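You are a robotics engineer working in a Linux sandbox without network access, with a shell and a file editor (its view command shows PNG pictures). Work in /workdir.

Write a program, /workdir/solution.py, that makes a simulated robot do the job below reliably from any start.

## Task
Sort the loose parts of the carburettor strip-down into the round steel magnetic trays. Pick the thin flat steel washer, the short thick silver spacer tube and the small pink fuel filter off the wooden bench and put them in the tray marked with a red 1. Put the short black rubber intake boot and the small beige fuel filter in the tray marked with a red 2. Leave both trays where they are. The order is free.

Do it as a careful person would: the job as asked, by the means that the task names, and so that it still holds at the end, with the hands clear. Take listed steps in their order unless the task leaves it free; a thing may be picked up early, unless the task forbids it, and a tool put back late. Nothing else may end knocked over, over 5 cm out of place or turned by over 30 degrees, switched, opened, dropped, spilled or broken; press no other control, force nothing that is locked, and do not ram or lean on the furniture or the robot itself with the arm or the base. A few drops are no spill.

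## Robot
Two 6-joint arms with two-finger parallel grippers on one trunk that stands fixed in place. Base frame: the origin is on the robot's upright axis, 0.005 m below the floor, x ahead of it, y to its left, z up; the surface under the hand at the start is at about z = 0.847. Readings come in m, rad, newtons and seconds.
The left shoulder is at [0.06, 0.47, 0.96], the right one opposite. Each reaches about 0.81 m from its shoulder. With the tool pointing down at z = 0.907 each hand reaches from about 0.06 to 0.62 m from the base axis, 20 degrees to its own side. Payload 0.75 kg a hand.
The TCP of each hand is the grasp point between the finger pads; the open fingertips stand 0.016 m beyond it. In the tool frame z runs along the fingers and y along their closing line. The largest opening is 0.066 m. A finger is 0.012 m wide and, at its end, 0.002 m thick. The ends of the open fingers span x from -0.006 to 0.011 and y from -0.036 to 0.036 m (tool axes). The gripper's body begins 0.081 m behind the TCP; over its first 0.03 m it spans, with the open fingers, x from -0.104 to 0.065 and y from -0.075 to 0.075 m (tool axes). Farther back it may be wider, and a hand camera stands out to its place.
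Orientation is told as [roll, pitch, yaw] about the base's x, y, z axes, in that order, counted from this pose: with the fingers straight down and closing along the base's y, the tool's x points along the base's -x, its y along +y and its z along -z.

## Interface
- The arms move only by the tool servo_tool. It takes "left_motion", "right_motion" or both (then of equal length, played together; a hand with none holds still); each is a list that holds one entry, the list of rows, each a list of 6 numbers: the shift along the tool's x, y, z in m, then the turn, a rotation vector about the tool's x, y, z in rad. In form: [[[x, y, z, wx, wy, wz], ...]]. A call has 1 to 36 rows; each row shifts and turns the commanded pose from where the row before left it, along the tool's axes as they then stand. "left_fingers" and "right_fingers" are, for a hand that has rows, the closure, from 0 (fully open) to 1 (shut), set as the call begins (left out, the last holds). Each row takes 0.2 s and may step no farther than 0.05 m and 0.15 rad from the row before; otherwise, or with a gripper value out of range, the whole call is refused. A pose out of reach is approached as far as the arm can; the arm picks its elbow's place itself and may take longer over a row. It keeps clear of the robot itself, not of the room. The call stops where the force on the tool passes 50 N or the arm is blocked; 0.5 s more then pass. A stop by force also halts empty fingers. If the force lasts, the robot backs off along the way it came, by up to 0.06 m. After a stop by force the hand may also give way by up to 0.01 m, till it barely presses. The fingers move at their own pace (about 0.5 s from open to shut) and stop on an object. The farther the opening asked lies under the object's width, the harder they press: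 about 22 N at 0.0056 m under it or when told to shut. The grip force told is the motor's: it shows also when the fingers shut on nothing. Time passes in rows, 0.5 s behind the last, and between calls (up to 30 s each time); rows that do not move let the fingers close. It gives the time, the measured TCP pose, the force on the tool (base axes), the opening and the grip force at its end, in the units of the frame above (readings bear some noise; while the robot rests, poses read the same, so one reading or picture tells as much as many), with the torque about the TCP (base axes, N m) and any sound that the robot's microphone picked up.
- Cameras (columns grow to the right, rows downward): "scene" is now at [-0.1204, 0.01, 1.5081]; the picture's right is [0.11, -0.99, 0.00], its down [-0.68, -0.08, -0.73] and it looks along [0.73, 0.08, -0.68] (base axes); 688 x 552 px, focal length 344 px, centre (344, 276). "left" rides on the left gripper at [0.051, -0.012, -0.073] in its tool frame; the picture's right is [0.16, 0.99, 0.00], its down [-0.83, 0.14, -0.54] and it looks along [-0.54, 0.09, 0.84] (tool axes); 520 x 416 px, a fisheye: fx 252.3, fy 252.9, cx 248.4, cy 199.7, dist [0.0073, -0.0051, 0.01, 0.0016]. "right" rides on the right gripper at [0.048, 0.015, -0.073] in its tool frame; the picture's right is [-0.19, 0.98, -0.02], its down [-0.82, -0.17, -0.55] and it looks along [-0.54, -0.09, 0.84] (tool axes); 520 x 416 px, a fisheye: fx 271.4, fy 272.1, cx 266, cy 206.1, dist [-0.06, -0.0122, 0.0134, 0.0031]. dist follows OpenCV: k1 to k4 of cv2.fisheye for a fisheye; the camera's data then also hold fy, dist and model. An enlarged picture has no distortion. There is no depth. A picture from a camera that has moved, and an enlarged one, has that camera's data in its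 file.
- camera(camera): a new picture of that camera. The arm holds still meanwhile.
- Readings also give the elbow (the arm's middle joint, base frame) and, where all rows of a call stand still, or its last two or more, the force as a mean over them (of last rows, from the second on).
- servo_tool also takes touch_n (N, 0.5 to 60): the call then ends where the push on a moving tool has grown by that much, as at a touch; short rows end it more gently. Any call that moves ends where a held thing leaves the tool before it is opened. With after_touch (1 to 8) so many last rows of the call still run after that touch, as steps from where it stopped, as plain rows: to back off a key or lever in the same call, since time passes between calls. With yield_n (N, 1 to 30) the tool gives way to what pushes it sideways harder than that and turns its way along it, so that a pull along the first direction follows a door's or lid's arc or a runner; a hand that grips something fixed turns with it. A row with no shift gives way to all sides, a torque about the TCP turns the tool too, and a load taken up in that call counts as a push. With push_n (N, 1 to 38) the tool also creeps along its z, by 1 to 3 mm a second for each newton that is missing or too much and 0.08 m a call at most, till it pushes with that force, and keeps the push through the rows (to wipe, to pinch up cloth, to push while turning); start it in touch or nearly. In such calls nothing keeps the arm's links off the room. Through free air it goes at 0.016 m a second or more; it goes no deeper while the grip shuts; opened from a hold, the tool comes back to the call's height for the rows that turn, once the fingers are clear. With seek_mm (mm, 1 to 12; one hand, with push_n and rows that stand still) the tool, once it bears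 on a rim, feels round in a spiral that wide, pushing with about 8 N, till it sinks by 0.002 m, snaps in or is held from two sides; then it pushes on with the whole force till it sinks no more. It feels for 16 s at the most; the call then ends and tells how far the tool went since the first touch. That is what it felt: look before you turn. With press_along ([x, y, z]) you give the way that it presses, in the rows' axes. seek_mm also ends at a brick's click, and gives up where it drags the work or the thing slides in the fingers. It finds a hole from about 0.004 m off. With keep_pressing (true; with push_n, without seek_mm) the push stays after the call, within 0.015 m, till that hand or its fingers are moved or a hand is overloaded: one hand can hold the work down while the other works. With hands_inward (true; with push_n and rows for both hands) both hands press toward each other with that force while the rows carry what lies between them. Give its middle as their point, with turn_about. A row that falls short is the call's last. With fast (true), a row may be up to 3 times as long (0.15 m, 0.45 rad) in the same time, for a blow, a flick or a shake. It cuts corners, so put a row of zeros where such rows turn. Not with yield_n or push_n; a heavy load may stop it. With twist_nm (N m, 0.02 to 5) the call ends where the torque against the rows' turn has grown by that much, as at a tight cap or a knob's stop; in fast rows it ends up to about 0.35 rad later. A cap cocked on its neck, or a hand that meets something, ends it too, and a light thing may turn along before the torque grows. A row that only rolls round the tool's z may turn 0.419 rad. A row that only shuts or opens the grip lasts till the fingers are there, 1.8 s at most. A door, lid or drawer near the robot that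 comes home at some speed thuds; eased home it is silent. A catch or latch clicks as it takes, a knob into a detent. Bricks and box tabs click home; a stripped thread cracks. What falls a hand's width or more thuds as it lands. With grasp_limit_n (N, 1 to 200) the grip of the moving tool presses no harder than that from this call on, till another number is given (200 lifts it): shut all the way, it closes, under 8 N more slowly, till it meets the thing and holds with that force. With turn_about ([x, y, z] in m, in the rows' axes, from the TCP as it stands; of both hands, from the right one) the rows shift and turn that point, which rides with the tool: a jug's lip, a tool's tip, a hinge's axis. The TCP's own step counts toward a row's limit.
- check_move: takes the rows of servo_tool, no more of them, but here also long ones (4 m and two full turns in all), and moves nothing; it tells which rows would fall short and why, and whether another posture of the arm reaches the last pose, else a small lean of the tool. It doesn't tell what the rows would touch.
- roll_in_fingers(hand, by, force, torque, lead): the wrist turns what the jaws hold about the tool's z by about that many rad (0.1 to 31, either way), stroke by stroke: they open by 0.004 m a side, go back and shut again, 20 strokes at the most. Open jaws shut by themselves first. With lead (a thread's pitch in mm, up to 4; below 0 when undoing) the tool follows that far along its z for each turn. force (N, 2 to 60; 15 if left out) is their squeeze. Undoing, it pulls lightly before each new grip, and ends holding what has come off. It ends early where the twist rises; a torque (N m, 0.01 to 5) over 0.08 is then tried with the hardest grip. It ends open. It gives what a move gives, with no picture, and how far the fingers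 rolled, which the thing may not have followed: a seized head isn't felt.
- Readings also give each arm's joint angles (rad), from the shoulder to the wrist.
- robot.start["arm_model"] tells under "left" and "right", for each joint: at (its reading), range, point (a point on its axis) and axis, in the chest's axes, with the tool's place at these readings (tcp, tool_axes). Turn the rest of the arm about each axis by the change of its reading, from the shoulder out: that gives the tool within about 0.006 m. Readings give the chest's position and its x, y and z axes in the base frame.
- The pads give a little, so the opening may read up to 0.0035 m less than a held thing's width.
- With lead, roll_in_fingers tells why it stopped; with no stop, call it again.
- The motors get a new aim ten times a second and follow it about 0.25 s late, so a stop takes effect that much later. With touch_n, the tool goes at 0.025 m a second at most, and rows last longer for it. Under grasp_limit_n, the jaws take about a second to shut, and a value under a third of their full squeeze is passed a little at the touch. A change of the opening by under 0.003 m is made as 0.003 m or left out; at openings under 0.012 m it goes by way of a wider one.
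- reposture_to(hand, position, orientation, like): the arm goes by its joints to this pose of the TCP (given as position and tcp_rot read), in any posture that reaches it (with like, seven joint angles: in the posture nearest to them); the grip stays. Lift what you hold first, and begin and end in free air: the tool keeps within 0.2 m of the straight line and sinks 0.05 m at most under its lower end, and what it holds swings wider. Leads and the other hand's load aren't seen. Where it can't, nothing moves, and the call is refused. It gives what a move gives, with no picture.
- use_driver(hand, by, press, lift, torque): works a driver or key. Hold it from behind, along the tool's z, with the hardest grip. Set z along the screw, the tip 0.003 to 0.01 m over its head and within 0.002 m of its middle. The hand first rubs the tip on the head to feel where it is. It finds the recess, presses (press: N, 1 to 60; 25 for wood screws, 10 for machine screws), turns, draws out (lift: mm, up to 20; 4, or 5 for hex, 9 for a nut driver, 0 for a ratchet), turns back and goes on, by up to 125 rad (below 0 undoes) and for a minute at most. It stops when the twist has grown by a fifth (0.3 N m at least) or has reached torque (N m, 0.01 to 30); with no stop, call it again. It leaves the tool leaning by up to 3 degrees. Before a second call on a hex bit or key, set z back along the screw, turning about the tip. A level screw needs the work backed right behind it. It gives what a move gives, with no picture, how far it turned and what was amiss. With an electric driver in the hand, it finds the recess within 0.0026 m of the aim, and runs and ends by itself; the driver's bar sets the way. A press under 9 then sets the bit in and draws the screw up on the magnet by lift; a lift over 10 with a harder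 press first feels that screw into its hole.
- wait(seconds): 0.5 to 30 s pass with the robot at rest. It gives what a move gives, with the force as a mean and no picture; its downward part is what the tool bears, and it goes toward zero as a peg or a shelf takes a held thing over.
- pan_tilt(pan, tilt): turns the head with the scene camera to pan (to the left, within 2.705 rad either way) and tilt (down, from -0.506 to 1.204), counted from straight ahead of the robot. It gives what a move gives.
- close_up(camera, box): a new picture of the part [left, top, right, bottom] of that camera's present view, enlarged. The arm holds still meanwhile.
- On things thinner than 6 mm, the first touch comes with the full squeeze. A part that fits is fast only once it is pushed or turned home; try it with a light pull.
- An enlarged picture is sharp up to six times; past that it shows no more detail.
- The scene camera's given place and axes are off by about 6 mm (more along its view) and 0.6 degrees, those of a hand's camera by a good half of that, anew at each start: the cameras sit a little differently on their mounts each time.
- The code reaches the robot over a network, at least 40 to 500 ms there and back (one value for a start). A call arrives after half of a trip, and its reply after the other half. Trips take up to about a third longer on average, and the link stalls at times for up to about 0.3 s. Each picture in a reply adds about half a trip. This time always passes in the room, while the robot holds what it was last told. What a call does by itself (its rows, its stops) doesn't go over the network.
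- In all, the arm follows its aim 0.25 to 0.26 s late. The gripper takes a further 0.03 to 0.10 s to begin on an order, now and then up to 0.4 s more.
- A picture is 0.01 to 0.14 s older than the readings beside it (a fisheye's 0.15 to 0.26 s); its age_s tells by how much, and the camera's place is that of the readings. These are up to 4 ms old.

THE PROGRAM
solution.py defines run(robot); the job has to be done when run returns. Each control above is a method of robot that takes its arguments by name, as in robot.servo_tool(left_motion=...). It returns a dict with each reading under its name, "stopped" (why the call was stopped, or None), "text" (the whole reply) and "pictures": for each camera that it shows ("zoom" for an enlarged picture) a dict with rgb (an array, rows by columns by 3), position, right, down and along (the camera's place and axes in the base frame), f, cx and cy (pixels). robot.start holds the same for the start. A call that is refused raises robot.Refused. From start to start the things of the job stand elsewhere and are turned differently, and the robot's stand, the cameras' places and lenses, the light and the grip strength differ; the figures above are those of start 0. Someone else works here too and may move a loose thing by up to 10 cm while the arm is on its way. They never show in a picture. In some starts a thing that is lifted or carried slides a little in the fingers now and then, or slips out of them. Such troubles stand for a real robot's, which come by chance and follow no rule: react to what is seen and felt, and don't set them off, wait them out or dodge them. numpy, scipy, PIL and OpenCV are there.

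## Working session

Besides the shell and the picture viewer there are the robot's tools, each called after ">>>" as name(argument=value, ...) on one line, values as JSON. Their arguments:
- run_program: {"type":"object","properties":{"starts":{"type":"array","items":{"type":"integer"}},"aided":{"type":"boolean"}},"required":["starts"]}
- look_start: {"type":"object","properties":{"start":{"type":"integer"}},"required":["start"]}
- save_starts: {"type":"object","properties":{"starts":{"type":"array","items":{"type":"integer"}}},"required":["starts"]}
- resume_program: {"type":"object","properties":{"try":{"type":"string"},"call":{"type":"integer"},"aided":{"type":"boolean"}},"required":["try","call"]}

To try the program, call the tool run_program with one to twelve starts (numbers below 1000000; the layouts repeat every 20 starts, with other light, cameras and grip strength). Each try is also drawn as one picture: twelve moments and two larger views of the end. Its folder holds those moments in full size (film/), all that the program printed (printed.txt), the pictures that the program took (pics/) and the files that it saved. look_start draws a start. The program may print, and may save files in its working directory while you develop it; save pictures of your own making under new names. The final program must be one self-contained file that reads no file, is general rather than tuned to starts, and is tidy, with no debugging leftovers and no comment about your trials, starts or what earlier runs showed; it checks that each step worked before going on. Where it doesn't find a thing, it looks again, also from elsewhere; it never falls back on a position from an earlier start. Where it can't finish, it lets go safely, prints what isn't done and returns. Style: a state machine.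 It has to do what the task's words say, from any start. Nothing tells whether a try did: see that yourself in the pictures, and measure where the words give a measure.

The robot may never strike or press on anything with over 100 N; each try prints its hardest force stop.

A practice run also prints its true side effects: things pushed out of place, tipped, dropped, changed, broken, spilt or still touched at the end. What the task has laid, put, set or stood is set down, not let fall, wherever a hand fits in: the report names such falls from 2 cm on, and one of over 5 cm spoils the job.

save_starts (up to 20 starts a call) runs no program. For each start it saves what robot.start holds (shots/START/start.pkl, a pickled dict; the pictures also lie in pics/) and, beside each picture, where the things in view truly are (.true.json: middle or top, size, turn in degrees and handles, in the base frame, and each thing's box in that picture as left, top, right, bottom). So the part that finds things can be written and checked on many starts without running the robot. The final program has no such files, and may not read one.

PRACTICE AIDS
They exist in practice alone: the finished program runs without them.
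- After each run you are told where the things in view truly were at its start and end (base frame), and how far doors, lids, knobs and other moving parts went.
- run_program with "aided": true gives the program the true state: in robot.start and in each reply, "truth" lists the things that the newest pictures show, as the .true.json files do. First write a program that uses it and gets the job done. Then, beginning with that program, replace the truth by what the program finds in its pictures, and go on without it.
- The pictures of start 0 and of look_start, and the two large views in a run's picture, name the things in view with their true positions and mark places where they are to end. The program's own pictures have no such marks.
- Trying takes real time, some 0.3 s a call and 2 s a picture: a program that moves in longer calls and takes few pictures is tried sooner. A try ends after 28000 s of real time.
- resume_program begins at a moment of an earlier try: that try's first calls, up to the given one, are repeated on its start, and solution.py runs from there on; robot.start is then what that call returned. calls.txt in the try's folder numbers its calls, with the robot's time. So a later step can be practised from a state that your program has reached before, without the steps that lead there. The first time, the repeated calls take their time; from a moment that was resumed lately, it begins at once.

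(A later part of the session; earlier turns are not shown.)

```bash
cd /workdir && cat src/10_base.py src/20_bench.py src/30_things.py
```

```text
from collections import Counter
from dataclasses import dataclass, replace
from enum import Enum, auto
from functools import cached_property
from itertools import product

import cv2
import numpy as np
from scipy import ndimage
from scipy.optimize import least_squares, minimize
from scipy.spatial.transform import Rotation

HANDS = ("left", "right")
UP = np.array([0.0, 0.0, 1.0])
FINGERS_DOWN = np.diag([-1.0, 1.0, -1.0])
MAX_OPENING = 0.066


def about_z(angle):
    c, s = np.cos(angle), np.sin(angle)
    return np.array([[c, -s, 0], [s, c, 0], [0, 0, 1]])


def turned_by(rotation_vector):
    return Rotation.from_rotvec(rotation_vector).as_matrix()


def rotation_vector(matrix):
    return Rotation.from_matrix(matrix).as_rotvec()


def heading(angle):
    return np.stack([np.cos(angle), np.sin(angle)], axis=-1)


def bearing(vector):
    return np.arctan2(vector[1], vector[0])


def wrapped(angle, period=2 * np.pi):
    return (angle + period / 2) % period - period / 2


def distance(a, b):
    """The distance in plan between points."""
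    return np.linalg.norm(np.asarray(a)[..., :2] - np.asarray(b)[..., :2], axis=-1)


@dataclass(frozen=True, eq=False)
class Pose:
    """Where a hand's TCP is; the columns of axes are the tool's axes."""

    position: np.ndarray
    axes: np.ndarray

    def moved(self, by):
        return Pose(self.position + by, self.axes)

    def at_height(self, z):
        return Pose(np.append(self.position[:2], z), self.axes)

    def place(self, points):
        return self.position + np.asarray(points) @ self.axes.T


class View:
    """A picture without distortion and the pose of the camera that took it."""

    def __init__(self, rgb, lens, axes, position, valid=None):
        self.rgb, self.lens, self.axes, self.position = rgb, lens, axes, position
        self.valid = np.ones(rgb.shape[:2], np.uint8) if valid is None else valid

    @classmethod
    def of(cls, picture):
        f = picture["f"]
        lens = np.array([[f, 0, picture["cx"] - 0.5], [0, f, picture["cy"] - 0.5], [0, 0, 1]])
        axes = Rotation.from_matrix([picture[k] for k in ("right", "down", "along")]).as_matrix()
        return cls(np.ascontiguousarray(picture["rgb"], np.uint8), lens, axes, np.array(picture["position"], float))

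    def remove_cast(self, tint):
        gains = np.exp([-tint[0], 0, -tint[1]] + np.sum(tint) / 3).astype(np.float32)
        self.rgb = np.clip((self.rgb + np.float32(12)) * gains - 12, 0, 255).astype(np.uint8)

    def depth(self, points):
        return (np.asarray(points) - self.position) @ self.axes[2]

    def project(self, points):
        seen = (np.asarray(points) - self.position) @ (self.lens @ self.axes).T
        return seen[..., :2] / np.maximum(seen[..., 2:], 1e-3)

    def rays(self, pixels):
        pixels = np.asarray(pixels, float)
        full = np.concatenate([pixels, np.ones_like(pixels[..., :1])], axis=-1)
        return full @ np.linalg.inv(self.lens @ self.axes).T

    def at_height(self, pixels, z):
        rays = self.rays(pixels)
        return self.position + rays * (z - self.position[2]) / np.minimum(rays[..., 2:], -1e-3)


def blur(image, sigma):
    return cv2.GaussianBlur(image, (0, 0), sigma)


def masked_blur(image, mask, sigma):
    weight = mask.astype(np.float32)
    return blur(image * weight[..., None], sigma) / (blur(weight, sigma)[..., None] + 1e-6)


def colours(rgb):
    """Log brightness, log red over green and log blue over green."""
    red, green, blue = np.moveaxis(np.log(np.asarray(rgb, np.float32) + 12), -1, 0)
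    return np.stack([(red + green + blue) / 3, red - green, blue - green], axis=-1)


def filled_hulls(shape, clouds, margin):
    """A mask of the convex hulls of these clouds of pixels, widened by margin."""
    mask = np.zeros(shape, np.uint8)
    for cloud in clouds:
        hull = cv2.convexHull(np.int32(np.rint(np.clip(cloud, -1e4, 1e4))))
        cv2.fillConvexPoly(mask, hull, 1)
        cv2.polylines(mask, [hull], True, 1, int(2 * margin) + 1)
    return mask > 0


class Plan:
    """A view redrawn from straight above, true to scale at height z."""

    def __init__(self, view, centre, half, z, cell):
        self.view, self.z, self.cell, self.corner = view, z, cell, np.asarray(centre[:2]) - half
        size = int(2 * half / cell)
        steps = np.arange(size) * cell
        self.points = np.dstack([*np.meshgrid(self.corner[0] + steps, self.corner[1] + steps), np.full((size, size), z)])
        pixels = view.project(self.points).astype(np.float32)
        pixels[view.depth(self.points) < 0.01] = -1
        pixels_per_cell = cell * view.lens[0, 0] / np.linalg.norm(np.append(centre[:2], z) - view.position)
        self.rgb = cv2.remap(blur(view.rgb, 0.4 * pixels_per_cell), pixels, None, cv2.INTER_LINEAR)
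        self.valid = cv2.erode(cv2.remap(view.valid, pixels, None, cv2.INTER_NEAREST), np.ones((5, 5), np.uint8)) > 0
        self.colour = colours(self.rgb)

    def place(self, cells):
        return self.corner + self.cell * np.asarray(cells)

    def cells(self, points):
        return (np.asarray(points)[..., :2] - self.corner) / self.cell

    def cells_behind(self, points):
        return self.cells(self.view.at_height(self.view.project(points), self.z))

    def covered_by(self, things, margin):
        return filled_hulls(self.valid.shape, [self.cells_behind(thing.hull()) for thing in things], margin / self.cell)

    @cached_property
    def against_wood(self):
        """How grey (0 wood, 1 neutral), how bright and how red each cell is beside the wood around it."""
        tint = self.colour[..., 1:]
        warm = self.valid & (tint[..., 0] - tint[..., 1] > 0.2) & (self.rgb[..., 0] > 60)
        usual = np.median(tint[warm], axis=0) if warm.any() else np.array([0.2, -0.3])
        woody = warm & (tint @ usual > 0.55 * usual @ usual)
        small = max(2, int(len(woody) * self.cell / 0.008))
        sums = [cv2.resize(blur(cv2.resize(layer, (small, small), interpolation=cv2.INTER_AREA), 4), woody.shape)
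                for layer in (self.colour * woody[..., None], woody.astype(np.float32))]
        wood = (sums[0] + 1e-3 * np.append(5, usual).astype(np.float32)) / (sums[1][..., None] + 1e-3)
        strength = np.maximum(np.linalg.norm(wood[..., 1:], axis=-1), 0.05)
        grey = 1 - (tint * wood[..., 1:]).sum(axis=-1) / strength ** 2
        red = (tint[..., 1] * wood[..., 1] - tint[..., 0] * wood[..., 2]) / strength
        return grey, self.colour[..., 0] - wood[..., 0], red

    def not_wood(self):
        grey, bright, red = self.against_wood
        return self.valid & ((blur(grey, 1) > 0.75) | (bright > 0.33) | (bright < -0.7) | (np.abs(red) > 0.22))

    def grain(self):
        """The fine pattern of the bare wood, and where there is bare wood."""
        grey, bright, _ = self.against_wood
        bare = self.valid & (blur(grey, 1.5) < 0.75) & (np.abs(bright) < 0.5)
        bare = cv2.erode(bare.astype(np.uint8), np.ones((5, 5), np.uint8)) > 0
        logs = np.log(self.rgb.astype(np.float32) + 30)
        return (masked_blur(logs, bare, 1.0) - masked_blur(logs, bare, 5)) * bare[..., None], bare


def match_grain(scene, view, z, cell, slack):
    """Pairs of bench points: where view's pose puts a patch of wood, and where the scene camera sees it."""
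    height = view.position[2] - z
    centre = view.position[:2] + 0.5 * max(height, 0.12) * view.axes[2, :2]
    reach, side = int(slack / cell) + 2, 14
    half = np.clip(1.3 * height, 0.13, 0.3) + reach * cell
    ours, theirs = Plan(view, centre, half, z, cell), Plan(scene, centre, half, z, cell)
    (patches, bare), (field, known) = ours.grain(), theirs.grain()
    here, there = [], []
    spots = range(reach + side, len(bare) - reach - side, side)
    for row in spots:
        for col in spots:
            box = np.s_[row - side:row + side, col - side:col + side]
            if bare[box].mean() < 0.85 or not known[box].any():
                continue
            window = field[row - side - reach:row + side + reach, col - side - reach:col + side + reach]
            fit = cv2.matchTemplate(window, patches[box], cv2.TM_CCORR_NORMED)
            _, best, _, (x, y) = cv2.minMaxLoc(fit)
            if 0.45 < best < 0.999 and 0 < min(x, y) and max(x, y) < 2 * reach:
                before, after = fit[[y, y - 1], [x - 1, x]], fit[[y, y + 1], [x + 1, x]]
                between = 0.5 * (before - after) / np.minimum(before + after - 2 * best, -1e-6)
                here.append((col - 0.5, row - 0.5))
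                there.append(between + here[-1] + (x - reach, y - reach))
    if len(here) < 8:
        return np.zeros((0, 2)), np.zeros((0, 2))
    _, agree = cv2.findHomography(np.float32(here), np.float32(there), cv2.RANSAC, 2.0)
    agree = agree.ravel() > 0
    return ours.place(here)[agree], ours.place(there)[agree]


def pose_from_pairs(view, z, here, there):
    """The view with the pose that brings the pairs together. The scene's map may be slightly stretched."""
    rays = np.column_stack([here, np.full(len(here), z)]) - view.position
    spread = there - there.mean(axis=0)
    noise = 0.0002 + 0.001 * np.linalg.norm(rays, axis=1, keepdims=True)
    doubt = np.array([0.1, 0.1, 0.1, 0.04, 0.04, 0.04, 0.01, 0.01])

    def misfit(change):
        turn, shift, (a, b) = np.split(change * doubt, [3, 6])
        eye, turned = view.position + shift, rays @ turned_by(turn).T
        hits = eye[:2] + turned[:, :2] * (z - eye[2]) / turned[:, 2:]
        return np.append((hits - there - spread @ [[a, b], [b, -a]]) / noise, change)

    change = least_squares(misfit, np.zeros(8), loss="soft_l1").x * doubt
    return View(view.rgb, view.lens, view.axes @ turned_by(change[:3]).T, view.position + change[3:6], view.valid)


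def localise(scene, view, z, slack):
    """A hand's view with its true pose over the bench, found from the wood's grain; None if that fails."""
    height = view.position[2] - z
    fine = max(0.0007, height / 220)
    for cell, search, needed in ((2 * fine, slack, 10), (fine, 8 * fine, 18), (fine, 2 * fine, 18)):
        here, there = match_grain(scene, view, z, cell, search)
        if len(here) < needed:
            return None
        view = pose_from_pairs(view, z, here, there)
    return view


def cast_against(scene, view, z):
    """The tint that a hand's view has beyond the scene camera's, from the wood that both see."""
    ours, theirs = (Plan(each, view.position, 0.25, z, 0.004) for each in (view, scene))
    both = ours.grain()[1] & theirs.grain()[1]
    return np.median((ours.colour - theirs.colour)[both, 1:], axis=0) if both.any() else np.zeros(2)


@dataclass(frozen=True)
class Kind:
    """A round part at its usual size: a body with a bore or a spigot at each end, its look, and its tray.

    The tint is counted from bare steel and the shades from the wood around the part.
    """

    tray: str
    length: float
    radius: float
    tint: tuple
    shades: tuple
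    stances: tuple
    bore: float = 0.0
    spigot: float = 0.0


UPRIGHT, LYING = True, False
TRAYS = ("1", "2")
SPIGOT_RADIUS = 0.003
KINDS = {
    "washer": Kind("1", 0.0016, 0.009, (0.0, -0.06), (-0.7, 0.9), (UPRIGHT,), bore=0.0033),
    "pink filter": Kind("1", 0.0275, 0.0108, (0.44, -0.03), (-0.1, 1.0), (LYING,), spigot=0.011),
    "spacer": Kind("1", 0.0333, 0.0118, (-0.01, 0.0), (0.0, 1.1), (LYING, UPRIGHT), bore=0.0055),
    "beige filter": Kind("2", 0.0275, 0.0108, (0.06, -0.2), (0.15, 1.3), (LYING,), spigot=0.011),
    "boot": Kind("2", 0.0375, 0.0193, (0.045, -0.055), (-1.8, 0.0), (UPRIGHT, LYING), bore=0.0135),
}


def arc(centre, first, second, radius, count, span=2 * np.pi):
    """Points on a circle, and the step from each to the next."""
    angles = ((np.arange(count) + 0.5) * span / count)[:, None]
    points = centre + radius * (np.cos(angles) * first + np.sin(angles) * second)
    return points, radius * span / count * (np.cos(angles) * second - np.sin(angles) * first)


def line(start, end, count):
    """Points on a straight edge, and the step from each to the next."""
    step = (np.asarray(end) - start) / count
    return start + (np.arange(count)[:, None] + 0.5) * step, np.tile(step, (count, 1))


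def joined(edges):
    return tuple(np.concatenate(column) for column in zip(*edges))


@dataclass(frozen=True, eq=False)
class Part:
    name: str
    xy: np.ndarray
    base: float
    upright: bool
    yaw: float = 0.0
    size: float = 1.0
    score: float = 0.0

    @property
    def radius(self):
        return self.size * KINDS[self.name].radius

    @property
    def length(self):
        return self.size * KINDS[self.name].length

    @property
    def spigot(self):
        return self.size * KINDS[self.name].spigot

    @property
    def height(self):
        return self.length if self.upright else 2 * self.radius

    @property
    def centre(self):
        return np.append(self.xy, self.base + self.height / 2)

    @property
    def axis(self):
        return UP if self.upright else np.append(heading(self.yaw), 0)

    @property
    def flat(self):
        return self.height < 0.004

    def hull(self):
        """Points all over the part's surface."""
        first = np.append(heading(self.yaw + np.pi / 2), 0)
        rings = [(along * self.length, self.radius) for along in np.linspace(-0.5, 0.5, 5)]
        rings += [(way * (self.length / 2 + self.spigot), SPIGOT_RADIUS) for way in (-1, 1)]
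        return np.concatenate([arc(self.centre + along * self.axis, first, np.cross(self.axis, first), radius, 18)[0]
                               for along, radius in rings])

    def top_over(self, points):
        """The height of the part's top over these points in plan; zero beside it."""
        along, across = np.abs(np.moveaxis((points[..., :2] - self.xy) @ about_z(self.yaw)[:2, :2], -1, 0))
        if self.upright:
            return (self.base + self.height) * (np.hypot(along, across) < self.radius)
        radius = np.select([along < self.length / 2, along < self.length / 2 + self.spigot], [self.radius, SPIGOT_RADIUS])
        return (self.centre[2] + np.sqrt(np.abs(radius ** 2 - across ** 2))) * (across < radius)

    def outline(self, eye):
        """The edges that show from eye."""
        centre, half, radius = self.centre, self.length / 2, self.radius
        axis = self.axis if self.axis @ (eye - centre) > 0 else -self.axis
        beyond = axis @ (eye - centre) - half
        toward = eye - centre - (beyond + half) * axis
        aside = np.linalg.norm(toward)
        toward /= aside
        side = np.cross(axis, toward)
        near, far = centre + half * axis, centre - half * axis
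        bore = self.size * KINDS[self.name].bore
        if self.flat:
            return joined([arc(centre, side, toward, radius, 32), arc(centre, side, toward, bore, 12)])
        edges = [arc(near, side, toward, radius, 24, 2 * np.pi if beyond > 0 else np.pi),
                 arc(far, side, toward, radius, 12, np.pi)]
        if bore and beyond > 0.25 * aside:
            edges.append(arc(near, side, toward, bore, 16))
        for way in (side, -side):
            edges.append(line(near + radius * way, far + radius * way, 10))
            if self.spigot:
                hidden = np.clip(radius * beyond / aside, 0, self.spigot)
                for root, out, start in ((near, axis, 0), (far, -axis, hidden)):
                    root = root + SPIGOT_RADIUS * way
                    edges.append(line(root + start * out, root + self.spigot * out, 4))
        return joined(edges)


@dataclass(frozen=True, eq=False)
class Tray:
    xy: np.ndarray
    base: float
    size: float = 1.0
    depth: float = 0.0235
    score: float = 0.0

    @property
    def radius(self):
        return 0.074 * self.size

    @property
    def floor(self):
        return self.base + 0.0115 * self.size

    @property
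    def centre(self):
        return np.append(self.xy, self.floor + self.depth * self.size)

    def holds(self, xy):
        return distance(self.xy, xy) < 0.9 * self.radius

    def hull(self):
        x, y, _ = np.eye(3)
        rings = ((self.centre[2], 1), (self.floor, 0.85), (self.base, 0.6))
        return np.concatenate([arc(np.append(self.xy, z), x, y, share * self.radius, 32)[0] for z, share in rings])

    def top_over(self, points):
        return np.interp(distance(points, self.xy) / self.radius, [0.7, 0.92, 1.02],
                         [self.floor, self.centre[2], self.centre[2]], right=0)

    def outline(self, eye):
        """The rim and the ring pressed into the floor."""
        x, y, _ = np.eye(3)
        return joined([arc(self.centre, x, y, self.radius, 64),
                       arc(np.append(self.xy, self.floor), x, y, 0.515 * self.radius, 40)])


class Edges:
    """The edges in the part of a view around a point, seen square on."""

    def __init__(self, view, centre, half, cell):
        along = centre - view.position
        distance = np.linalg.norm(along)
        along = along / distance
        right = np.cross(view.axes[1], along)
        right /= np.linalg.norm(right)
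        axes = np.array([right, np.cross(along, right), along])
        middle = int(half / cell)
        lens = np.array([[distance / cell, 0, middle], [0, distance / cell, middle], [0, 0, 1]])
        warp = lens @ axes @ np.linalg.inv(view.lens @ view.axes)
        size = (2 * middle + 1,) * 2
        rgb = cv2.warpPerspective(view.rgb, warp, size, flags=cv2.INTER_CUBIC)
        valid = cv2.erode(cv2.warpPerspective(view.valid, warp, size, flags=cv2.INTER_NEAREST), np.ones((7, 7), np.uint8))
        self.view, self.cell = View(rgb, lens, axes, view.position, valid), cell
        down, across = np.gradient(blur(colours(rgb), 0.8), axis=(0, 1))
        self.tensor = np.stack([(a * b).sum(axis=-1) * valid for a, b in ((across, across), (across, down), (down, down))])

    @staticmethod
    def strength(tensor, direction):
        """From 0 to 1: how clear an edge there is that runs in this direction."""
        xx, xy, yy = tensor
        c, s = np.cos(direction), np.sin(direction)
        along = c * c * xx + 2 * c * s * xy + s * s * yy
        contrast = np.maximum(np.sqrt(np.maximum(xx + yy - 5 * along, 0)) - 0.008, 0)
        return contrast / (contrast + 0.025)

    def trace(self, thing):
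        points, steps = thing.outline(self.view.position)
        pixels = self.view.project(points)
        steps = self.view.project(points + steps / 2) - self.view.project(points - steps / 2)
        lengths = np.linalg.norm(steps, axis=1)
        return pixels, np.arctan2(steps[:, 1], steps[:, 0]), lengths / lengths.sum()

    def support(self, thing):
        """The share of a thing's outline that lies on edges."""
        pixels, directions, weights = self.trace(thing)
        return weights @ self.strength([sample(layer, pixels) for layer in self.tensor], directions)

    def search(self, variants, slack):
        """The best few of these variants of a thing, each slid by up to slack to where it fits."""
        maps = np.stack([blur(cv2.dilate(self.strength(self.tensor, k * np.pi / 12), np.ones((3, 3))), 1) for k in range(12)])
        shifts = 2 * np.arange(-int(slack / self.cell / 2), int(slack / self.cell / 2) + 1)
        last, found = maps.shape[1] - 1, []
        for thing in variants:
            pixels, directions, weights = self.trace(thing)
            x, y = np.rint(pixels).astype(int).T[:, :, None, None]
            layer = np.rint(directions * 12 / np.pi).astype(int)[:, None, None] % 12
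            scores = np.tensordot(weights, maps[layer, np.clip(y + shifts[:, None], 0, last), np.clip(x + shifts, 0, last)], 1)
            row, col = np.unravel_index(scores.argmax(), scores.shape)
            pixel = self.view.project(thing.centre) + (shifts[col], shifts[row])
            found.append(replace(thing, xy=self.view.at_height(pixel, thing.centre[2])[:2], score=scores.max()))
        return sorted(found, key=lambda thing: -thing.score)[:3]

    def refine(self, thing, **steps):
        """The thing with its place and the named measures adjusted to the edges."""
        def changed(by):
            measures = {name: getattr(thing, name) + step * amount for (name, step), amount in zip(steps.items(), by[2:])}
            return replace(thing, xy=thing.xy + 2 * self.cell * by[:2], **measures)

        def cost(by):
            trial = changed(by)
            return 3 * max(0, abs(trial.size - thing.size) - 0.05) - self.support(trial)

        count = 2 + len(steps)
        best = minimize(cost, np.zeros(count), method="Nelder-Mead",
                        options={"initial_simplex": np.eye(count + 1, count, -1), "xatol": 0.05, "fatol": 0.002})
        return replace(changed(best.x), score=-best.fun)


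def sample(image, pixels):
    return ndimage.map_coordinates(image, [pixels[..., 1], pixels[..., 0]], order=1)


def best_of(things):
    return max(things, key=lambda thing: thing.score, default=None)


def fit_part(view, guess, slack):
    """The pose near guess in which the part's outline suits the view best."""
    edges = Edges(view, guess.centre, slack + 0.04, 0.0005)
    yaws = [0.0] if guess.upright else np.radians(np.arange(0, 180, 9))
    variants = [replace(guess, yaw=yaw) for yaw in yaws]
    steps = {"size": 0.04} if guess.upright else {"size": 0.04, "yaw": 0.08}
    return best_of(edges.refine(part, **steps) for part in edges.search(variants, slack))


def fit_tray(view, guess, slack, sizes):
    edges = Edges(view, guess.centre, slack + 0.11, 0.0008)
    variants = [replace(guess, size=size) for size in sizes]
    return best_of(edges.refine(tray, size=0.015, depth=0.002) for tray in edges.search(variants, slack))


def body_colour(view, part):
    """The median colour of the side of a part that faces up and to the camera."""
    toward = view.position - part.centre
    toward = toward / np.linalg.norm(toward) + UP
    toward -= part.axis * (toward @ part.axis)
    toward /= np.linalg.norm(toward)
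    side = np.cross(part.axis, toward)
    if part.upright:
        wall = (part.radius + part.size * KINDS[part.name].bore) / 2
        points = arc(part.centre + UP * part.height / 2, side, toward, wall, 24)[0]
    else:
        ring = arc(part.centre, side, toward, part.radius, 11, np.pi)[0][3:8]
        points = np.concatenate([ring + part.axis * part.length * along for along in np.linspace(-0.25, 0.25, 5)])
    pixels = view.project(points)
    return np.median(colours(np.stack([sample(view.rgb[..., k], pixels) for k in range(3)], axis=-1)), axis=0)


def peaks(image, spacing, least):
    """The cells (column, row) of an image's local maxima, highest first."""
    rows, cols = np.nonzero((image == ndimage.maximum_filter(image, 2 * spacing + 1)) & (image > least))
    kept = []
    for k in np.argsort(-image[rows, cols]):
        if all(np.hypot(cols[k] - col, rows[k] - row) > spacing for col, row in kept):
            kept.append((cols[k], rows[k]))
    return kept
```

```bash
cd /workdir && cat src/35_find.py src/40_arm.py
```

```text
DIGIT_STROKES = {
    "1": [(-2.9, 5.8), (2, 8.3), (-1.1, -7.3), (-5.1, -7.3), (2.7, -7.3)],
    "2": [(-4.2, 4.8), (-3.3, 7.2), (0, 8.4), (3, 7.2), (3.5, 4.2), (1.6, 0.5), (-5.8, -7.3), (2.9, -7)],
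    "3": [(-3, 6.5), (0, 8.5), (3.5, 7), (3, 3.5), (-1, 1), (3, -1), (3, -5), (-1, -8), (-5, -6.5)],
    "4": [(1, -8), (3.5, 8), (-6, -3), (5, -3)],
}


def read_digit(view, tray):
    """The red digit on a tray's floor, or None. The strokes are in mm."""
    plan = Plan(view, tray.xy, 0.05, tray.floor, 0.0007)
    red = plan.colour[..., 1] + plan.colour[..., 2] / 2
    red = np.clip(red - np.median(red), 0, None) * plan.valid
    painted = cv2.matchTemplate(red ** 2, np.ones((40, 40), np.float32), cv2.TM_CCORR) > 2
    matches = []
    for digit, stroke in DIGIT_STROKES.items():
        for angle in np.radians(np.arange(0, 360, 8)):
            corners = 20 + stroke @ about_z(angle)[:2, :2] * 0.001 * tray.size / plan.cell
            drawn = cv2.polylines(np.zeros((160, 160), np.float32), [np.int32(4 * corners)], False, 1, 15)
            drawn = blur(cv2.resize(drawn, (40, 40), interpolation=cv2.INTER_AREA), 1)
            matches.append((np.max(cv2.matchTemplate(red, drawn, cv2.TM_CCOEFF_NORMED) * painted), digit))
    fit, digit = max(matches)
    return digit if fit > 0.84 else None


def ring_mean(image, cell, inner, outer):
    """The mean over the ring between these radii about each cell."""
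    reach = int(outer / cell) + 1
    radius = np.hypot(*np.mgrid[-reach:reach + 1, -reach:reach + 1]) * cell
    ring = (inner <= radius) & (radius <= outer)
    return cv2.filter2D(image.astype(np.float32), -1, ring / ring.sum())


def find_trays(view, centre, half, z):
    """The round steel trays on the bench around centre."""
    plan = Plan(view, centre, half, z + 0.025, 0.004)
    grey = np.clip(plan.against_wood[0], 0, 1) * plan.valid
    steel = ring_mean(grey, plan.cell, 0, 0.06) - ring_mean(grey, plan.cell, 0.085, 0.105)
    trays = [fit_tray(view, Tray(plan.place(cell), z), 0.025, np.linspace(0.85, 1.15, 11)) for cell in peaks(steel, 15, 0.4)]
    return [tray for tray in trays if tray.score > 0.6]


def colour_misfit(kind, tint, shade, on_wood=True):
    """About 1 where a colour stops looking like this kind of part."""
    allowed = 0.11 + 0.3 * np.abs(kind.tint)
    darkest, lightest = kind.shades
    off_shade = shade - np.clip(shade, darkest if on_wood else darkest - 0.7, lightest)
    return np.sum(((tint - kind.tint) / allowed) ** 2, axis=-1) + (off_shade / 0.12) ** 2


def convincing(parts):
    """The best of these candidates if it is good enough, else None."""
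    part = best_of(parts)
    return part if part and part.score > 0.48 else None


class Clutter:
    """The other things on the bench, each taken to be a few times as tall as it is wide."""

    def __init__(self, plan, known):
        edges = np.linalg.norm(np.gradient(plan.colour, axis=(0, 1)), axis=(0, 3)) > 0.11
        mask = (plan.not_wood() | edges & plan.valid) & ~plan.covered_by(known, 0.008)
        self.plan = plan
        self.mask = ndimage.binary_opening(ndimage.binary_closing(mask, np.ones((7, 7))), np.ones((4, 4)))
        width = 2 * plan.cell * ndimage.maximum_filter(ndimage.distance_transform_edt(self.mask), 15)
        self.height = np.minimum(2 * width, 0.2) * ndimage.binary_dilation(self.mask, iterations=2)

    def intrusion(self, points):
        """How deep these points may lie in it. One before bare wood, as the scene camera looks, does not."""
        depth = self.plan.z + sample(self.height, self.plan.cells(points)) - np.maximum(points[:, 2], self.plan.z)
        return np.max(depth * (sample(self.height, self.plan.cells_behind(points)) > 0), initial=0)


class Bench:
    """What is known of the bench, on the map that the scene camera's picture gives of it."""

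    def __init__(self, scene, z, shoulders):
        self.scene, self.z, self.shoulders = scene, z, shoulders
        self.middle = scene.position[:2] + 0.7 * heading(bearing(scene.axes[2]))
        self.trays, self.parts = {}, {}

    @property
    def size(self):
        return np.median([tray.size for tray in self.trays.values()] or [1.0])

    def is_sorted(self, name):
        tray = self.trays.get(KINDS[name].tray)
        return name in self.parts and tray is not None and tray.holds(self.parts[name].xy)

    def note_trays(self, view, centre, half):
        """Enters the trays in view. One whose digit is covered goes by where it stood before."""
        for tray in find_trays(view, centre, half, self.z):
            former = [digit for digit, known in self.trays.items() if distance(known.xy, tray.xy) < 0.11]
            digit = read_digit(view, tray) or min(former, key=lambda d: distance(self.trays[d].xy, tray.xy), default=None)
            if digit:
                self.trays[digit] = tray

    def note_scene(self, scene):
        """Takes a new survey as the map. A sorted part that it doesn't show is taken to be hidden in its tray."""
        self.scene = scene
        self.note_trays(scene, self.middle, 0.7)
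        floors = [Plan(scene, tray.xy, 0.04, tray.floor, 0.002).colour for tray in self.trays.values()]
        if floors:
            scene.remove_cast(np.median(floors, axis=(0, 1, 2))[1:])
        plan = Plan(scene, self.middle, 0.65, self.z, 0.0015)
        for name in KINDS:
            part = self.find(plan, name)
            if part:
                self.parts[name] = part
            elif not self.is_sorted(name):
                self.parts.pop(name, None)
        self.clutter = Clutter(plan, [*self.trays.values(), *self.parts.values()])

    def rate(self, view, guess, slack):
        """The part fitted near guess, scored by its outline, its colour and by not belonging to something larger."""
        part = fit_part(view, replace(guess, size=self.size), slack)
        around = Plan(view, part.xy, 0.06, part.base, 0.0012)
        own = around.covered_by([part], 0)
        if not (own & around.valid).any():
            return replace(part, score=0)
        shade, *tint = body_colour(view, part)
        misfit = colour_misfit(KINDS[part.name], np.array(tint), shade - np.median(around.colour[around.valid, 0]),
                               on_wood=part.base == self.z)
        known = [*self.trays.values(), *(other for other in self.parts.values() if other.name != part.name)]
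        foreign = around.not_wood() & ~around.covered_by(known, 0.004)
        attached = ndimage.binary_propagation(own, mask=own | foreign) & ~around.covered_by([part], 0.004)
        return replace(part, score=part.score - 0.1 * misfit - 0.25 * min(1, 3 * attached.sum() / own.sum()))

    def confirm(self, view, part):
        """The part as view shows it at about this place, or None."""
        return convincing([self.rate(view, part, 0.012)])

    def candidates_on_wood(self, plan, name):
        """The part fitted at each patch within reach that has its colour and about its size."""
        kind = KINDS[name]
        alike = np.exp(-colour_misfit(kind, blur(plan.colour, 1)[..., 1:], blur(plan.against_wood[1], 1))) * plan.valid
        beyond = np.hypot(kind.radius, kind.length / 2) + np.array([0.003, 0.011])
        patches = ring_mean(alike, plan.cell, 0, kind.radius) - ring_mean(np.maximum(alike, plan.not_wood()), plan.cell, *beyond)
        patches *= np.min([distance(plan.points, shoulder) for shoulder in self.shoulders], axis=0) < 0.85
        for col, row in peaks(patches, 8, 0.12)[:24 // len(kind.stances)]:
            for upright in kind.stances:
                guess = Part(name, np.zeros(2), self.z, upright)
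                xy = plan.view.at_height(plan.view.project(plan.points[row, col]), guess.centre[2])[:2]
                if not any(tray.holds(xy) for tray in self.trays.values()):
                    yield self.rate(plan.view, replace(guess, xy=xy), 0.004 + kind.length / 2)

    def candidates_in(self, tray, view, name):
        spots = tray.xy + np.vstack([[0, 0], 0.034 * heading(np.arange(8) * np.pi / 4)])
        for xy, upright in product(spots, KINDS[name].stances):
            part = self.rate(view, Part(name, xy, tray.floor, upright), 0.018)
            taken = any(distance(other.xy, part.xy) < 0.015 for other in self.parts.values() if other.name != name and not other.flat)
            if distance(part.xy, tray.xy) < 0.8 * tray.radius and not taken:
                yield part

    def find(self, plan, name):
        """The part where it was, else elsewhere on the wood, else in one of the trays; or None."""
        trays = [self.trays[digit] for digit in TRAYS if digit in self.trays]
        return (name in self.parts and self.confirm(plan.view, self.parts[name])
                or convincing(self.candidates_on_wood(plan, name))
                or convincing(part for tray in trays for part in self.candidates_in(tray, plan.view, name)))


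FINGERTIP = np.array([0.0025, 0.0, 0.016])
WRIST_SPAN = 0.601
SAG = 0.012
FINGER = np.array([FINGERTIP + [x * (0.005 + 0.33 * depth), y * min(0.002 + 0.43 * depth, 0.03), -depth]
                   for depth, x, y in product((0, 0.004, 0.008, 0.013, 0.02, 0.03, 0.04, 0.055, 0.075), (-1, 0, 1), (0, 1))])
HAND_BODY = np.array([*product((-0.03, 0, 0.03), np.linspace(-0.078, 0.078, 11), [-0.077]),
                      *product((0.045, 0.063), np.linspace(-0.03, 0.03, 5), (-0.066, -0.085, -0.11)),
                      *product((-0.115, -0.09, -0.065), (-0.03, 0, 0.03), [-0.098]),
                      *product((-0.045, 0.045), (-0.04, 0, 0.04), (-0.15, -0.2))])
WIDE_BOX = (-0.85, -0.68, 0.85, 0.28)
FINGER_BOX = (-0.52, -0.42, 0.52, 0.32)


def finger_points(opening):
    """Points on each of the two fingers, in the tool frame."""
    return [(FINGER + [0, opening / 2, 0]) * [1, side, 1] for side in (-1, 1)]


def finger_edges(opening):
    """The outline of both fingertips as the hand's camera sees it, in the tool frame."""
    edges = []
    for side in (-1, 1):
        near, far = (FINGERTIP + [x, side * opening / 2, 0] for x in (0.005, -0.005))
        outer = near + [0, side * 0.0019, 0]
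        for start, end in ((outer + [0.0037, side * 0.0077, -0.018], outer), (near, far),
                           (far, far + [-0.0087, side * 0.0024, -0.025])):
            points, steps = line(start, end, 14)
            edges.append((points[2:-2], side * steps[2:-2]))
    return joined(edges)


def fit_mount(view, opening):
    """A hand's view with the pose in the tool frame that suits the fingers' outline, and the share that fits."""
    points, steps = finger_edges(opening)
    light = blur(colours(view.rgb)[..., 0], 1.0)
    along = view.project(points + steps) - view.project(points)
    outward = along[:, ::-1] * [-1, 1] / np.linalg.norm(along, axis=1, keepdims=True)
    shifts = np.stack(np.meshgrid(*[np.linspace(-0.012, 0.012, 25)] * 3), axis=-1).reshape(-1, 1, 3)
    pixels = view.project(points - shifts)
    contrast = np.clip(sample(light, pixels + 4 * outward) - sample(light, pixels - 4 * outward), -0.4, 0.4)
    doubt = np.repeat([0.004, 0.005], 3)
    change = np.append(shifts[contrast.mean(axis=1).argmax(), 0], np.zeros(3)) / doubt

    def changed(by):
        shift, turn = np.split(by * doubt, 2)
        return View(view.rgb, view.lens, view.axes @ turned_by(turn).T, view.position + shift)

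    for reach in (6, 4, 4):
        across = changed(change).project(points) + np.linspace(-reach, reach, 81)[:, None, None] * outward
        rise = sample(np.exp(light), across + outward) - sample(np.exp(light), across - outward)
        found = across[rise.argmax(axis=0), np.arange(len(points))]
        fit = least_squares(lambda by: np.append(((changed(by).project(points) - found) * outward).sum(axis=1), by),
                            change, loss="soft_l1")
        change = fit.x
    return changed(change), np.mean(np.abs(fit.fun[:-6]) < 1)


class Arm:
    """One arm: its readings, the pose it was last told, and how far its hand truly lies from the readings."""

    def __init__(self, robot, name):
        self.robot, self.name = robot, name
        self.side = 1 if name == "left" else -1
        model = robot.start["arm_model"][name]
        joints = np.array(model["point"])
        self.shoulder = robot.start["chest position"] + joints[1]
        self.upper, self.fore, self.hand = np.linalg.norm(np.diff([*joints[1::2], model["tcp"]], axis=0), axis=1)
        self.note(robot.start)
        self.aim = self.read
        self.shift, self.turn = np.zeros(3), np.eye(3)
        self.camera = robot.start["pictures"][name]
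        eye = View.of(self.camera)
        self.mount = (eye.axes @ self.read.axes, (eye.position - self.read.position) @ self.read.axes)
        self.mount_fit = 0.0
        self.cast = np.zeros(2)

    def note(self, reply):
        axes = Rotation.from_euler("xyz", reply[f"{self.name}_tcp_rot"]).as_matrix() @ FINGERS_DOWN
        self.read = Pose(np.array(reply[f"{self.name}_position"]), axes)
        self.opening = reply[f"{self.name}_grip_width"]
        self.reply = reply

    @property
    def pose(self):
        """Where the hand truly is, on the scene camera's map."""
        return Pose(self.read.position + self.shift, self.turn @ self.read.axes)

    def reading_for(self, pose):
        return Pose(pose.position - self.shift, self.turn.T @ pose.axes)

    def wrist(self, pose):
        return pose.position - self.hand * pose.axes[:, 2]

    def elbow(self, pose):
        along = self.wrist(pose) - self.shoulder
        span = np.linalg.norm(along)
        along /= span
        across = UP - along * along[2]
        ahead = min(self.upper, (span ** 2 + self.upper ** 2 - self.fore ** 2) / (2 * span))
        return self.shoulder + ahead * along + np.sqrt(self.upper ** 2 - ahead ** 2) * across / np.linalg.norm(across)

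    def to_polar(self, pose):
        """The wrist's bearing and distance from the shoulder, the TCP's height, and the hand's lean and twist."""
        wrist = self.wrist(pose) - self.shoulder
        local = about_z(-bearing(wrist)) @ pose.axes @ FINGERS_DOWN
        lean = np.cross(UP, local[:, 2])
        lean *= np.arccos(np.clip(local[2, 2], -1, 1)) / max(np.linalg.norm(lean), 1e-9)
        twist = bearing((turned_by(-lean) @ local)[:, 0])
        return np.array([bearing(wrist), np.hypot(*wrist[:2]), pose.position[2], *lean[:2], twist])

    def from_polar(self, azimuth, radius, z, lean_x=0.0, lean_y=0.0, twist=0.0):
        """The pose with these polar measures, drawn in as far as the arm's length asks."""
        axes = about_z(azimuth) @ turned_by([lean_x, lean_y, 0]) @ about_z(twist) @ FINGERS_DOWN
        rise = z - self.hand * axes[2, 2] - self.shoulder[2]
        radius = min(radius, np.sqrt(WRIST_SPAN ** 2 - rise ** 2))
        return Pose(np.append(self.shoulder[:2] + radius * heading(azimuth) + self.hand * axes[:2, 2], z), axes)

    def path(self, aims, step):
        """Poses a row apart that swing about the shoulder from the last aim through these."""
        path = [self.aim]
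        for aim in aims:
            start, end = self.to_polar(path[-1]), self.to_polar(aim)
            coarse = [self.from_polar(*polar) for polar in np.linspace(start, end, 7)]
            strides = np.linalg.norm(rows_along(coarse).reshape(-1, 2, 3), axis=-1) / [step, 0.13]
            count = int(6 * strides.max()) + 1
            path += [self.from_polar(*polar) for polar in np.linspace(start, end, count + 1)[1:]]
        return path

    def follow(self, aims, step=0.03, opening=None, **options):
        """Leads the aim through these poses. Returns why the arm stopped short of the last, or None."""
        if opening is not None:
            options[f"{self.name}_fingers"] = float(np.clip(1 - opening / MAX_OPENING, 0, 1))
        path = self.path(aims, step)
        for first in range(0, len(path) - 1, 36):
            part = path[first:first + 37]
            reply = self.robot.servo_tool(**{f"{self.name}_motion": [rows_along(part).tolist()]}, **options)
            self.note(reply)
            self.aim = part[-1]
            lag = np.linalg.norm(rows_along([self.read, self.aim]).reshape(2, 3), axis=1)
            if reply["stopped"] or (lag > [0.03, 0.12]).any():
                nearest = min(part, key=lambda pose: np.linalg.norm(rows_along([self.read, pose]) * np.repeat([5, 1], 3)))
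                way = part[-1].position - part[0].position
                way /= np.linalg.norm(way) + 1e-9
                self.aim = nearest.moved(way * (way @ (self.read.position - nearest.position)))
                return reply["stopped"] or "the arm fell short"
        return None

    def go(self, *poses, **options):
        """Takes the hand through these true poses, to within its sag."""
        return self.follow([self.reading_for(pose) for pose in poses], **options)

    def steer(self, pose, **options):
        """Aims past a true pose nearby by as much as the hand now trails its aim, which makes up for its sag."""
        goal = self.reading_for(pose)
        lag = np.clip(self.aim.position - self.read.position, [-0.015, -0.015, -0.012], 0.02)
        twist = np.clip(rotation_vector(self.aim.axes @ self.read.axes.T), -0.07, 0.07)
        aim = Pose(goal.position + lag, turned_by(twist) @ goal.axes)
        return self.follow([aim, aim], **options)

    def is_at(self, pose, near, level=0.2):
        shift, turn = rows_along([self.pose, pose]).reshape(2, 3)
        return np.linalg.norm(shift) < near and abs(turn[0]) < level

    def settle(self, pose, **options):
        """Brings the hand to a true pose in free air. Tells whether it got near."""
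        for _ in range(4):
            self.steer(pose, step=0.015, **options)
            if self.is_at(pose, 0.003, 0.008):
                break
        return self.is_at(pose, 0.012)

    def lower(self, pose):
        """Eases the hand down to a true pose, or until something bears it. Returns how far above it stays."""
        for _ in range(6):
            self.steer(pose, step=0.005, touch_n=14)
            if self.pose.position[2] - pose.position[2] < 0.0015:
                break
        return self.pose.position[2] - pose.position[2]

    def bear_down(self):
        """Lets the hand sink until it rests lightly on what is below."""
        self.rest(6, push_n=2, press_along=(-UP @ self.aim.axes).tolist())
        self.aim = self.aim.at_height(self.read.position[2])

    def park(self, aim):
        """Rises, drawing the hand in, and swings round to a high aim."""
        azimuth, radius, z, *_ = self.to_polar(self.aim)
        top = aim.position[2]
        self.follow([self.aim.at_height(min(z + 0.05, top)), self.from_polar(azimuth, min(radius, 0.33), top), aim])

    def rest(self, rows=2, **options):
        return self.follow([self.aim] * rows, **options)

    def photograph(self, box):
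        """An enlarged picture of this box (in rad) of the hand's camera, with its pose in the tool frame."""
        height, width = self.camera["rgb"].shape[:2]
        corners = np.reshape(box, (2, 2)) * self.camera["f"] + [self.camera["cx"], self.camera["cy"]]
        corners = np.clip(corners, 0, [width, height]).astype(int)
        view = View.of(self.robot.close_up(camera=self.name, box=corners.ravel().tolist())["pictures"]["zoom"])
        return View(view.rgb, view.lens, *self.mount)

    def calibrate(self):
        """Finds how the camera truly sits on the hand, from where it sees the empty fingers."""
        if self.mount_fit < 0.85:
            self.rest(3, opening=0.04)
            view, fit = fit_mount(self.photograph(FINGER_BOX), self.opening)
            if fit > max(self.mount_fit, 0.6):
                self.mount, self.mount_fit = (view.axes, view.position), fit

    def look(self, box=WIDE_BOX):
        """What the hand's camera sees past the fingers, with its pose on the map."""
        view, pose = self.photograph(box), self.pose
        view.remove_cast(self.cast)
        fingers = filled_hulls(view.valid.shape, map(view.project, finger_points(self.opening)), 0.015 * view.lens[0, 0])
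        return View(view.rgb, view.lens, view.axes @ pose.axes.T, pose.place(view.position), np.uint8(~fingers))

    def look_at(self, point, half=0.045):
        """An enlarged look at what lies within half of a point."""
        ray = self.mount[0] @ ((point - self.pose.position) @ self.pose.axes - self.mount[1])
        angles = np.clip(heading(bearing(ray)) * np.arctan2(np.hypot(*ray[:2]), ray[2]), [-0.8, -0.6], [0.8, 0.6])
        spread = np.clip(half / np.linalg.norm(ray), 0.17, 0.6)
        return self.look([*(angles - spread), *(angles + spread)])

    def correct(self, view):
        """Takes this as the true pose of the hand's camera."""
        axes = view.axes.T @ self.mount[0]
        self.turn = axes @ self.read.axes.T
        self.shift = view.position - axes @ self.mount[1] - self.read.position


def rows_along(path):
    """The steps from each pose to the next, in the tool's axes."""
    return np.array([np.append((b.position - a.position) @ a.axes, rotation_vector(a.axes.T @ b.axes))
                     for a, b in zip(path, path[1:])])
```

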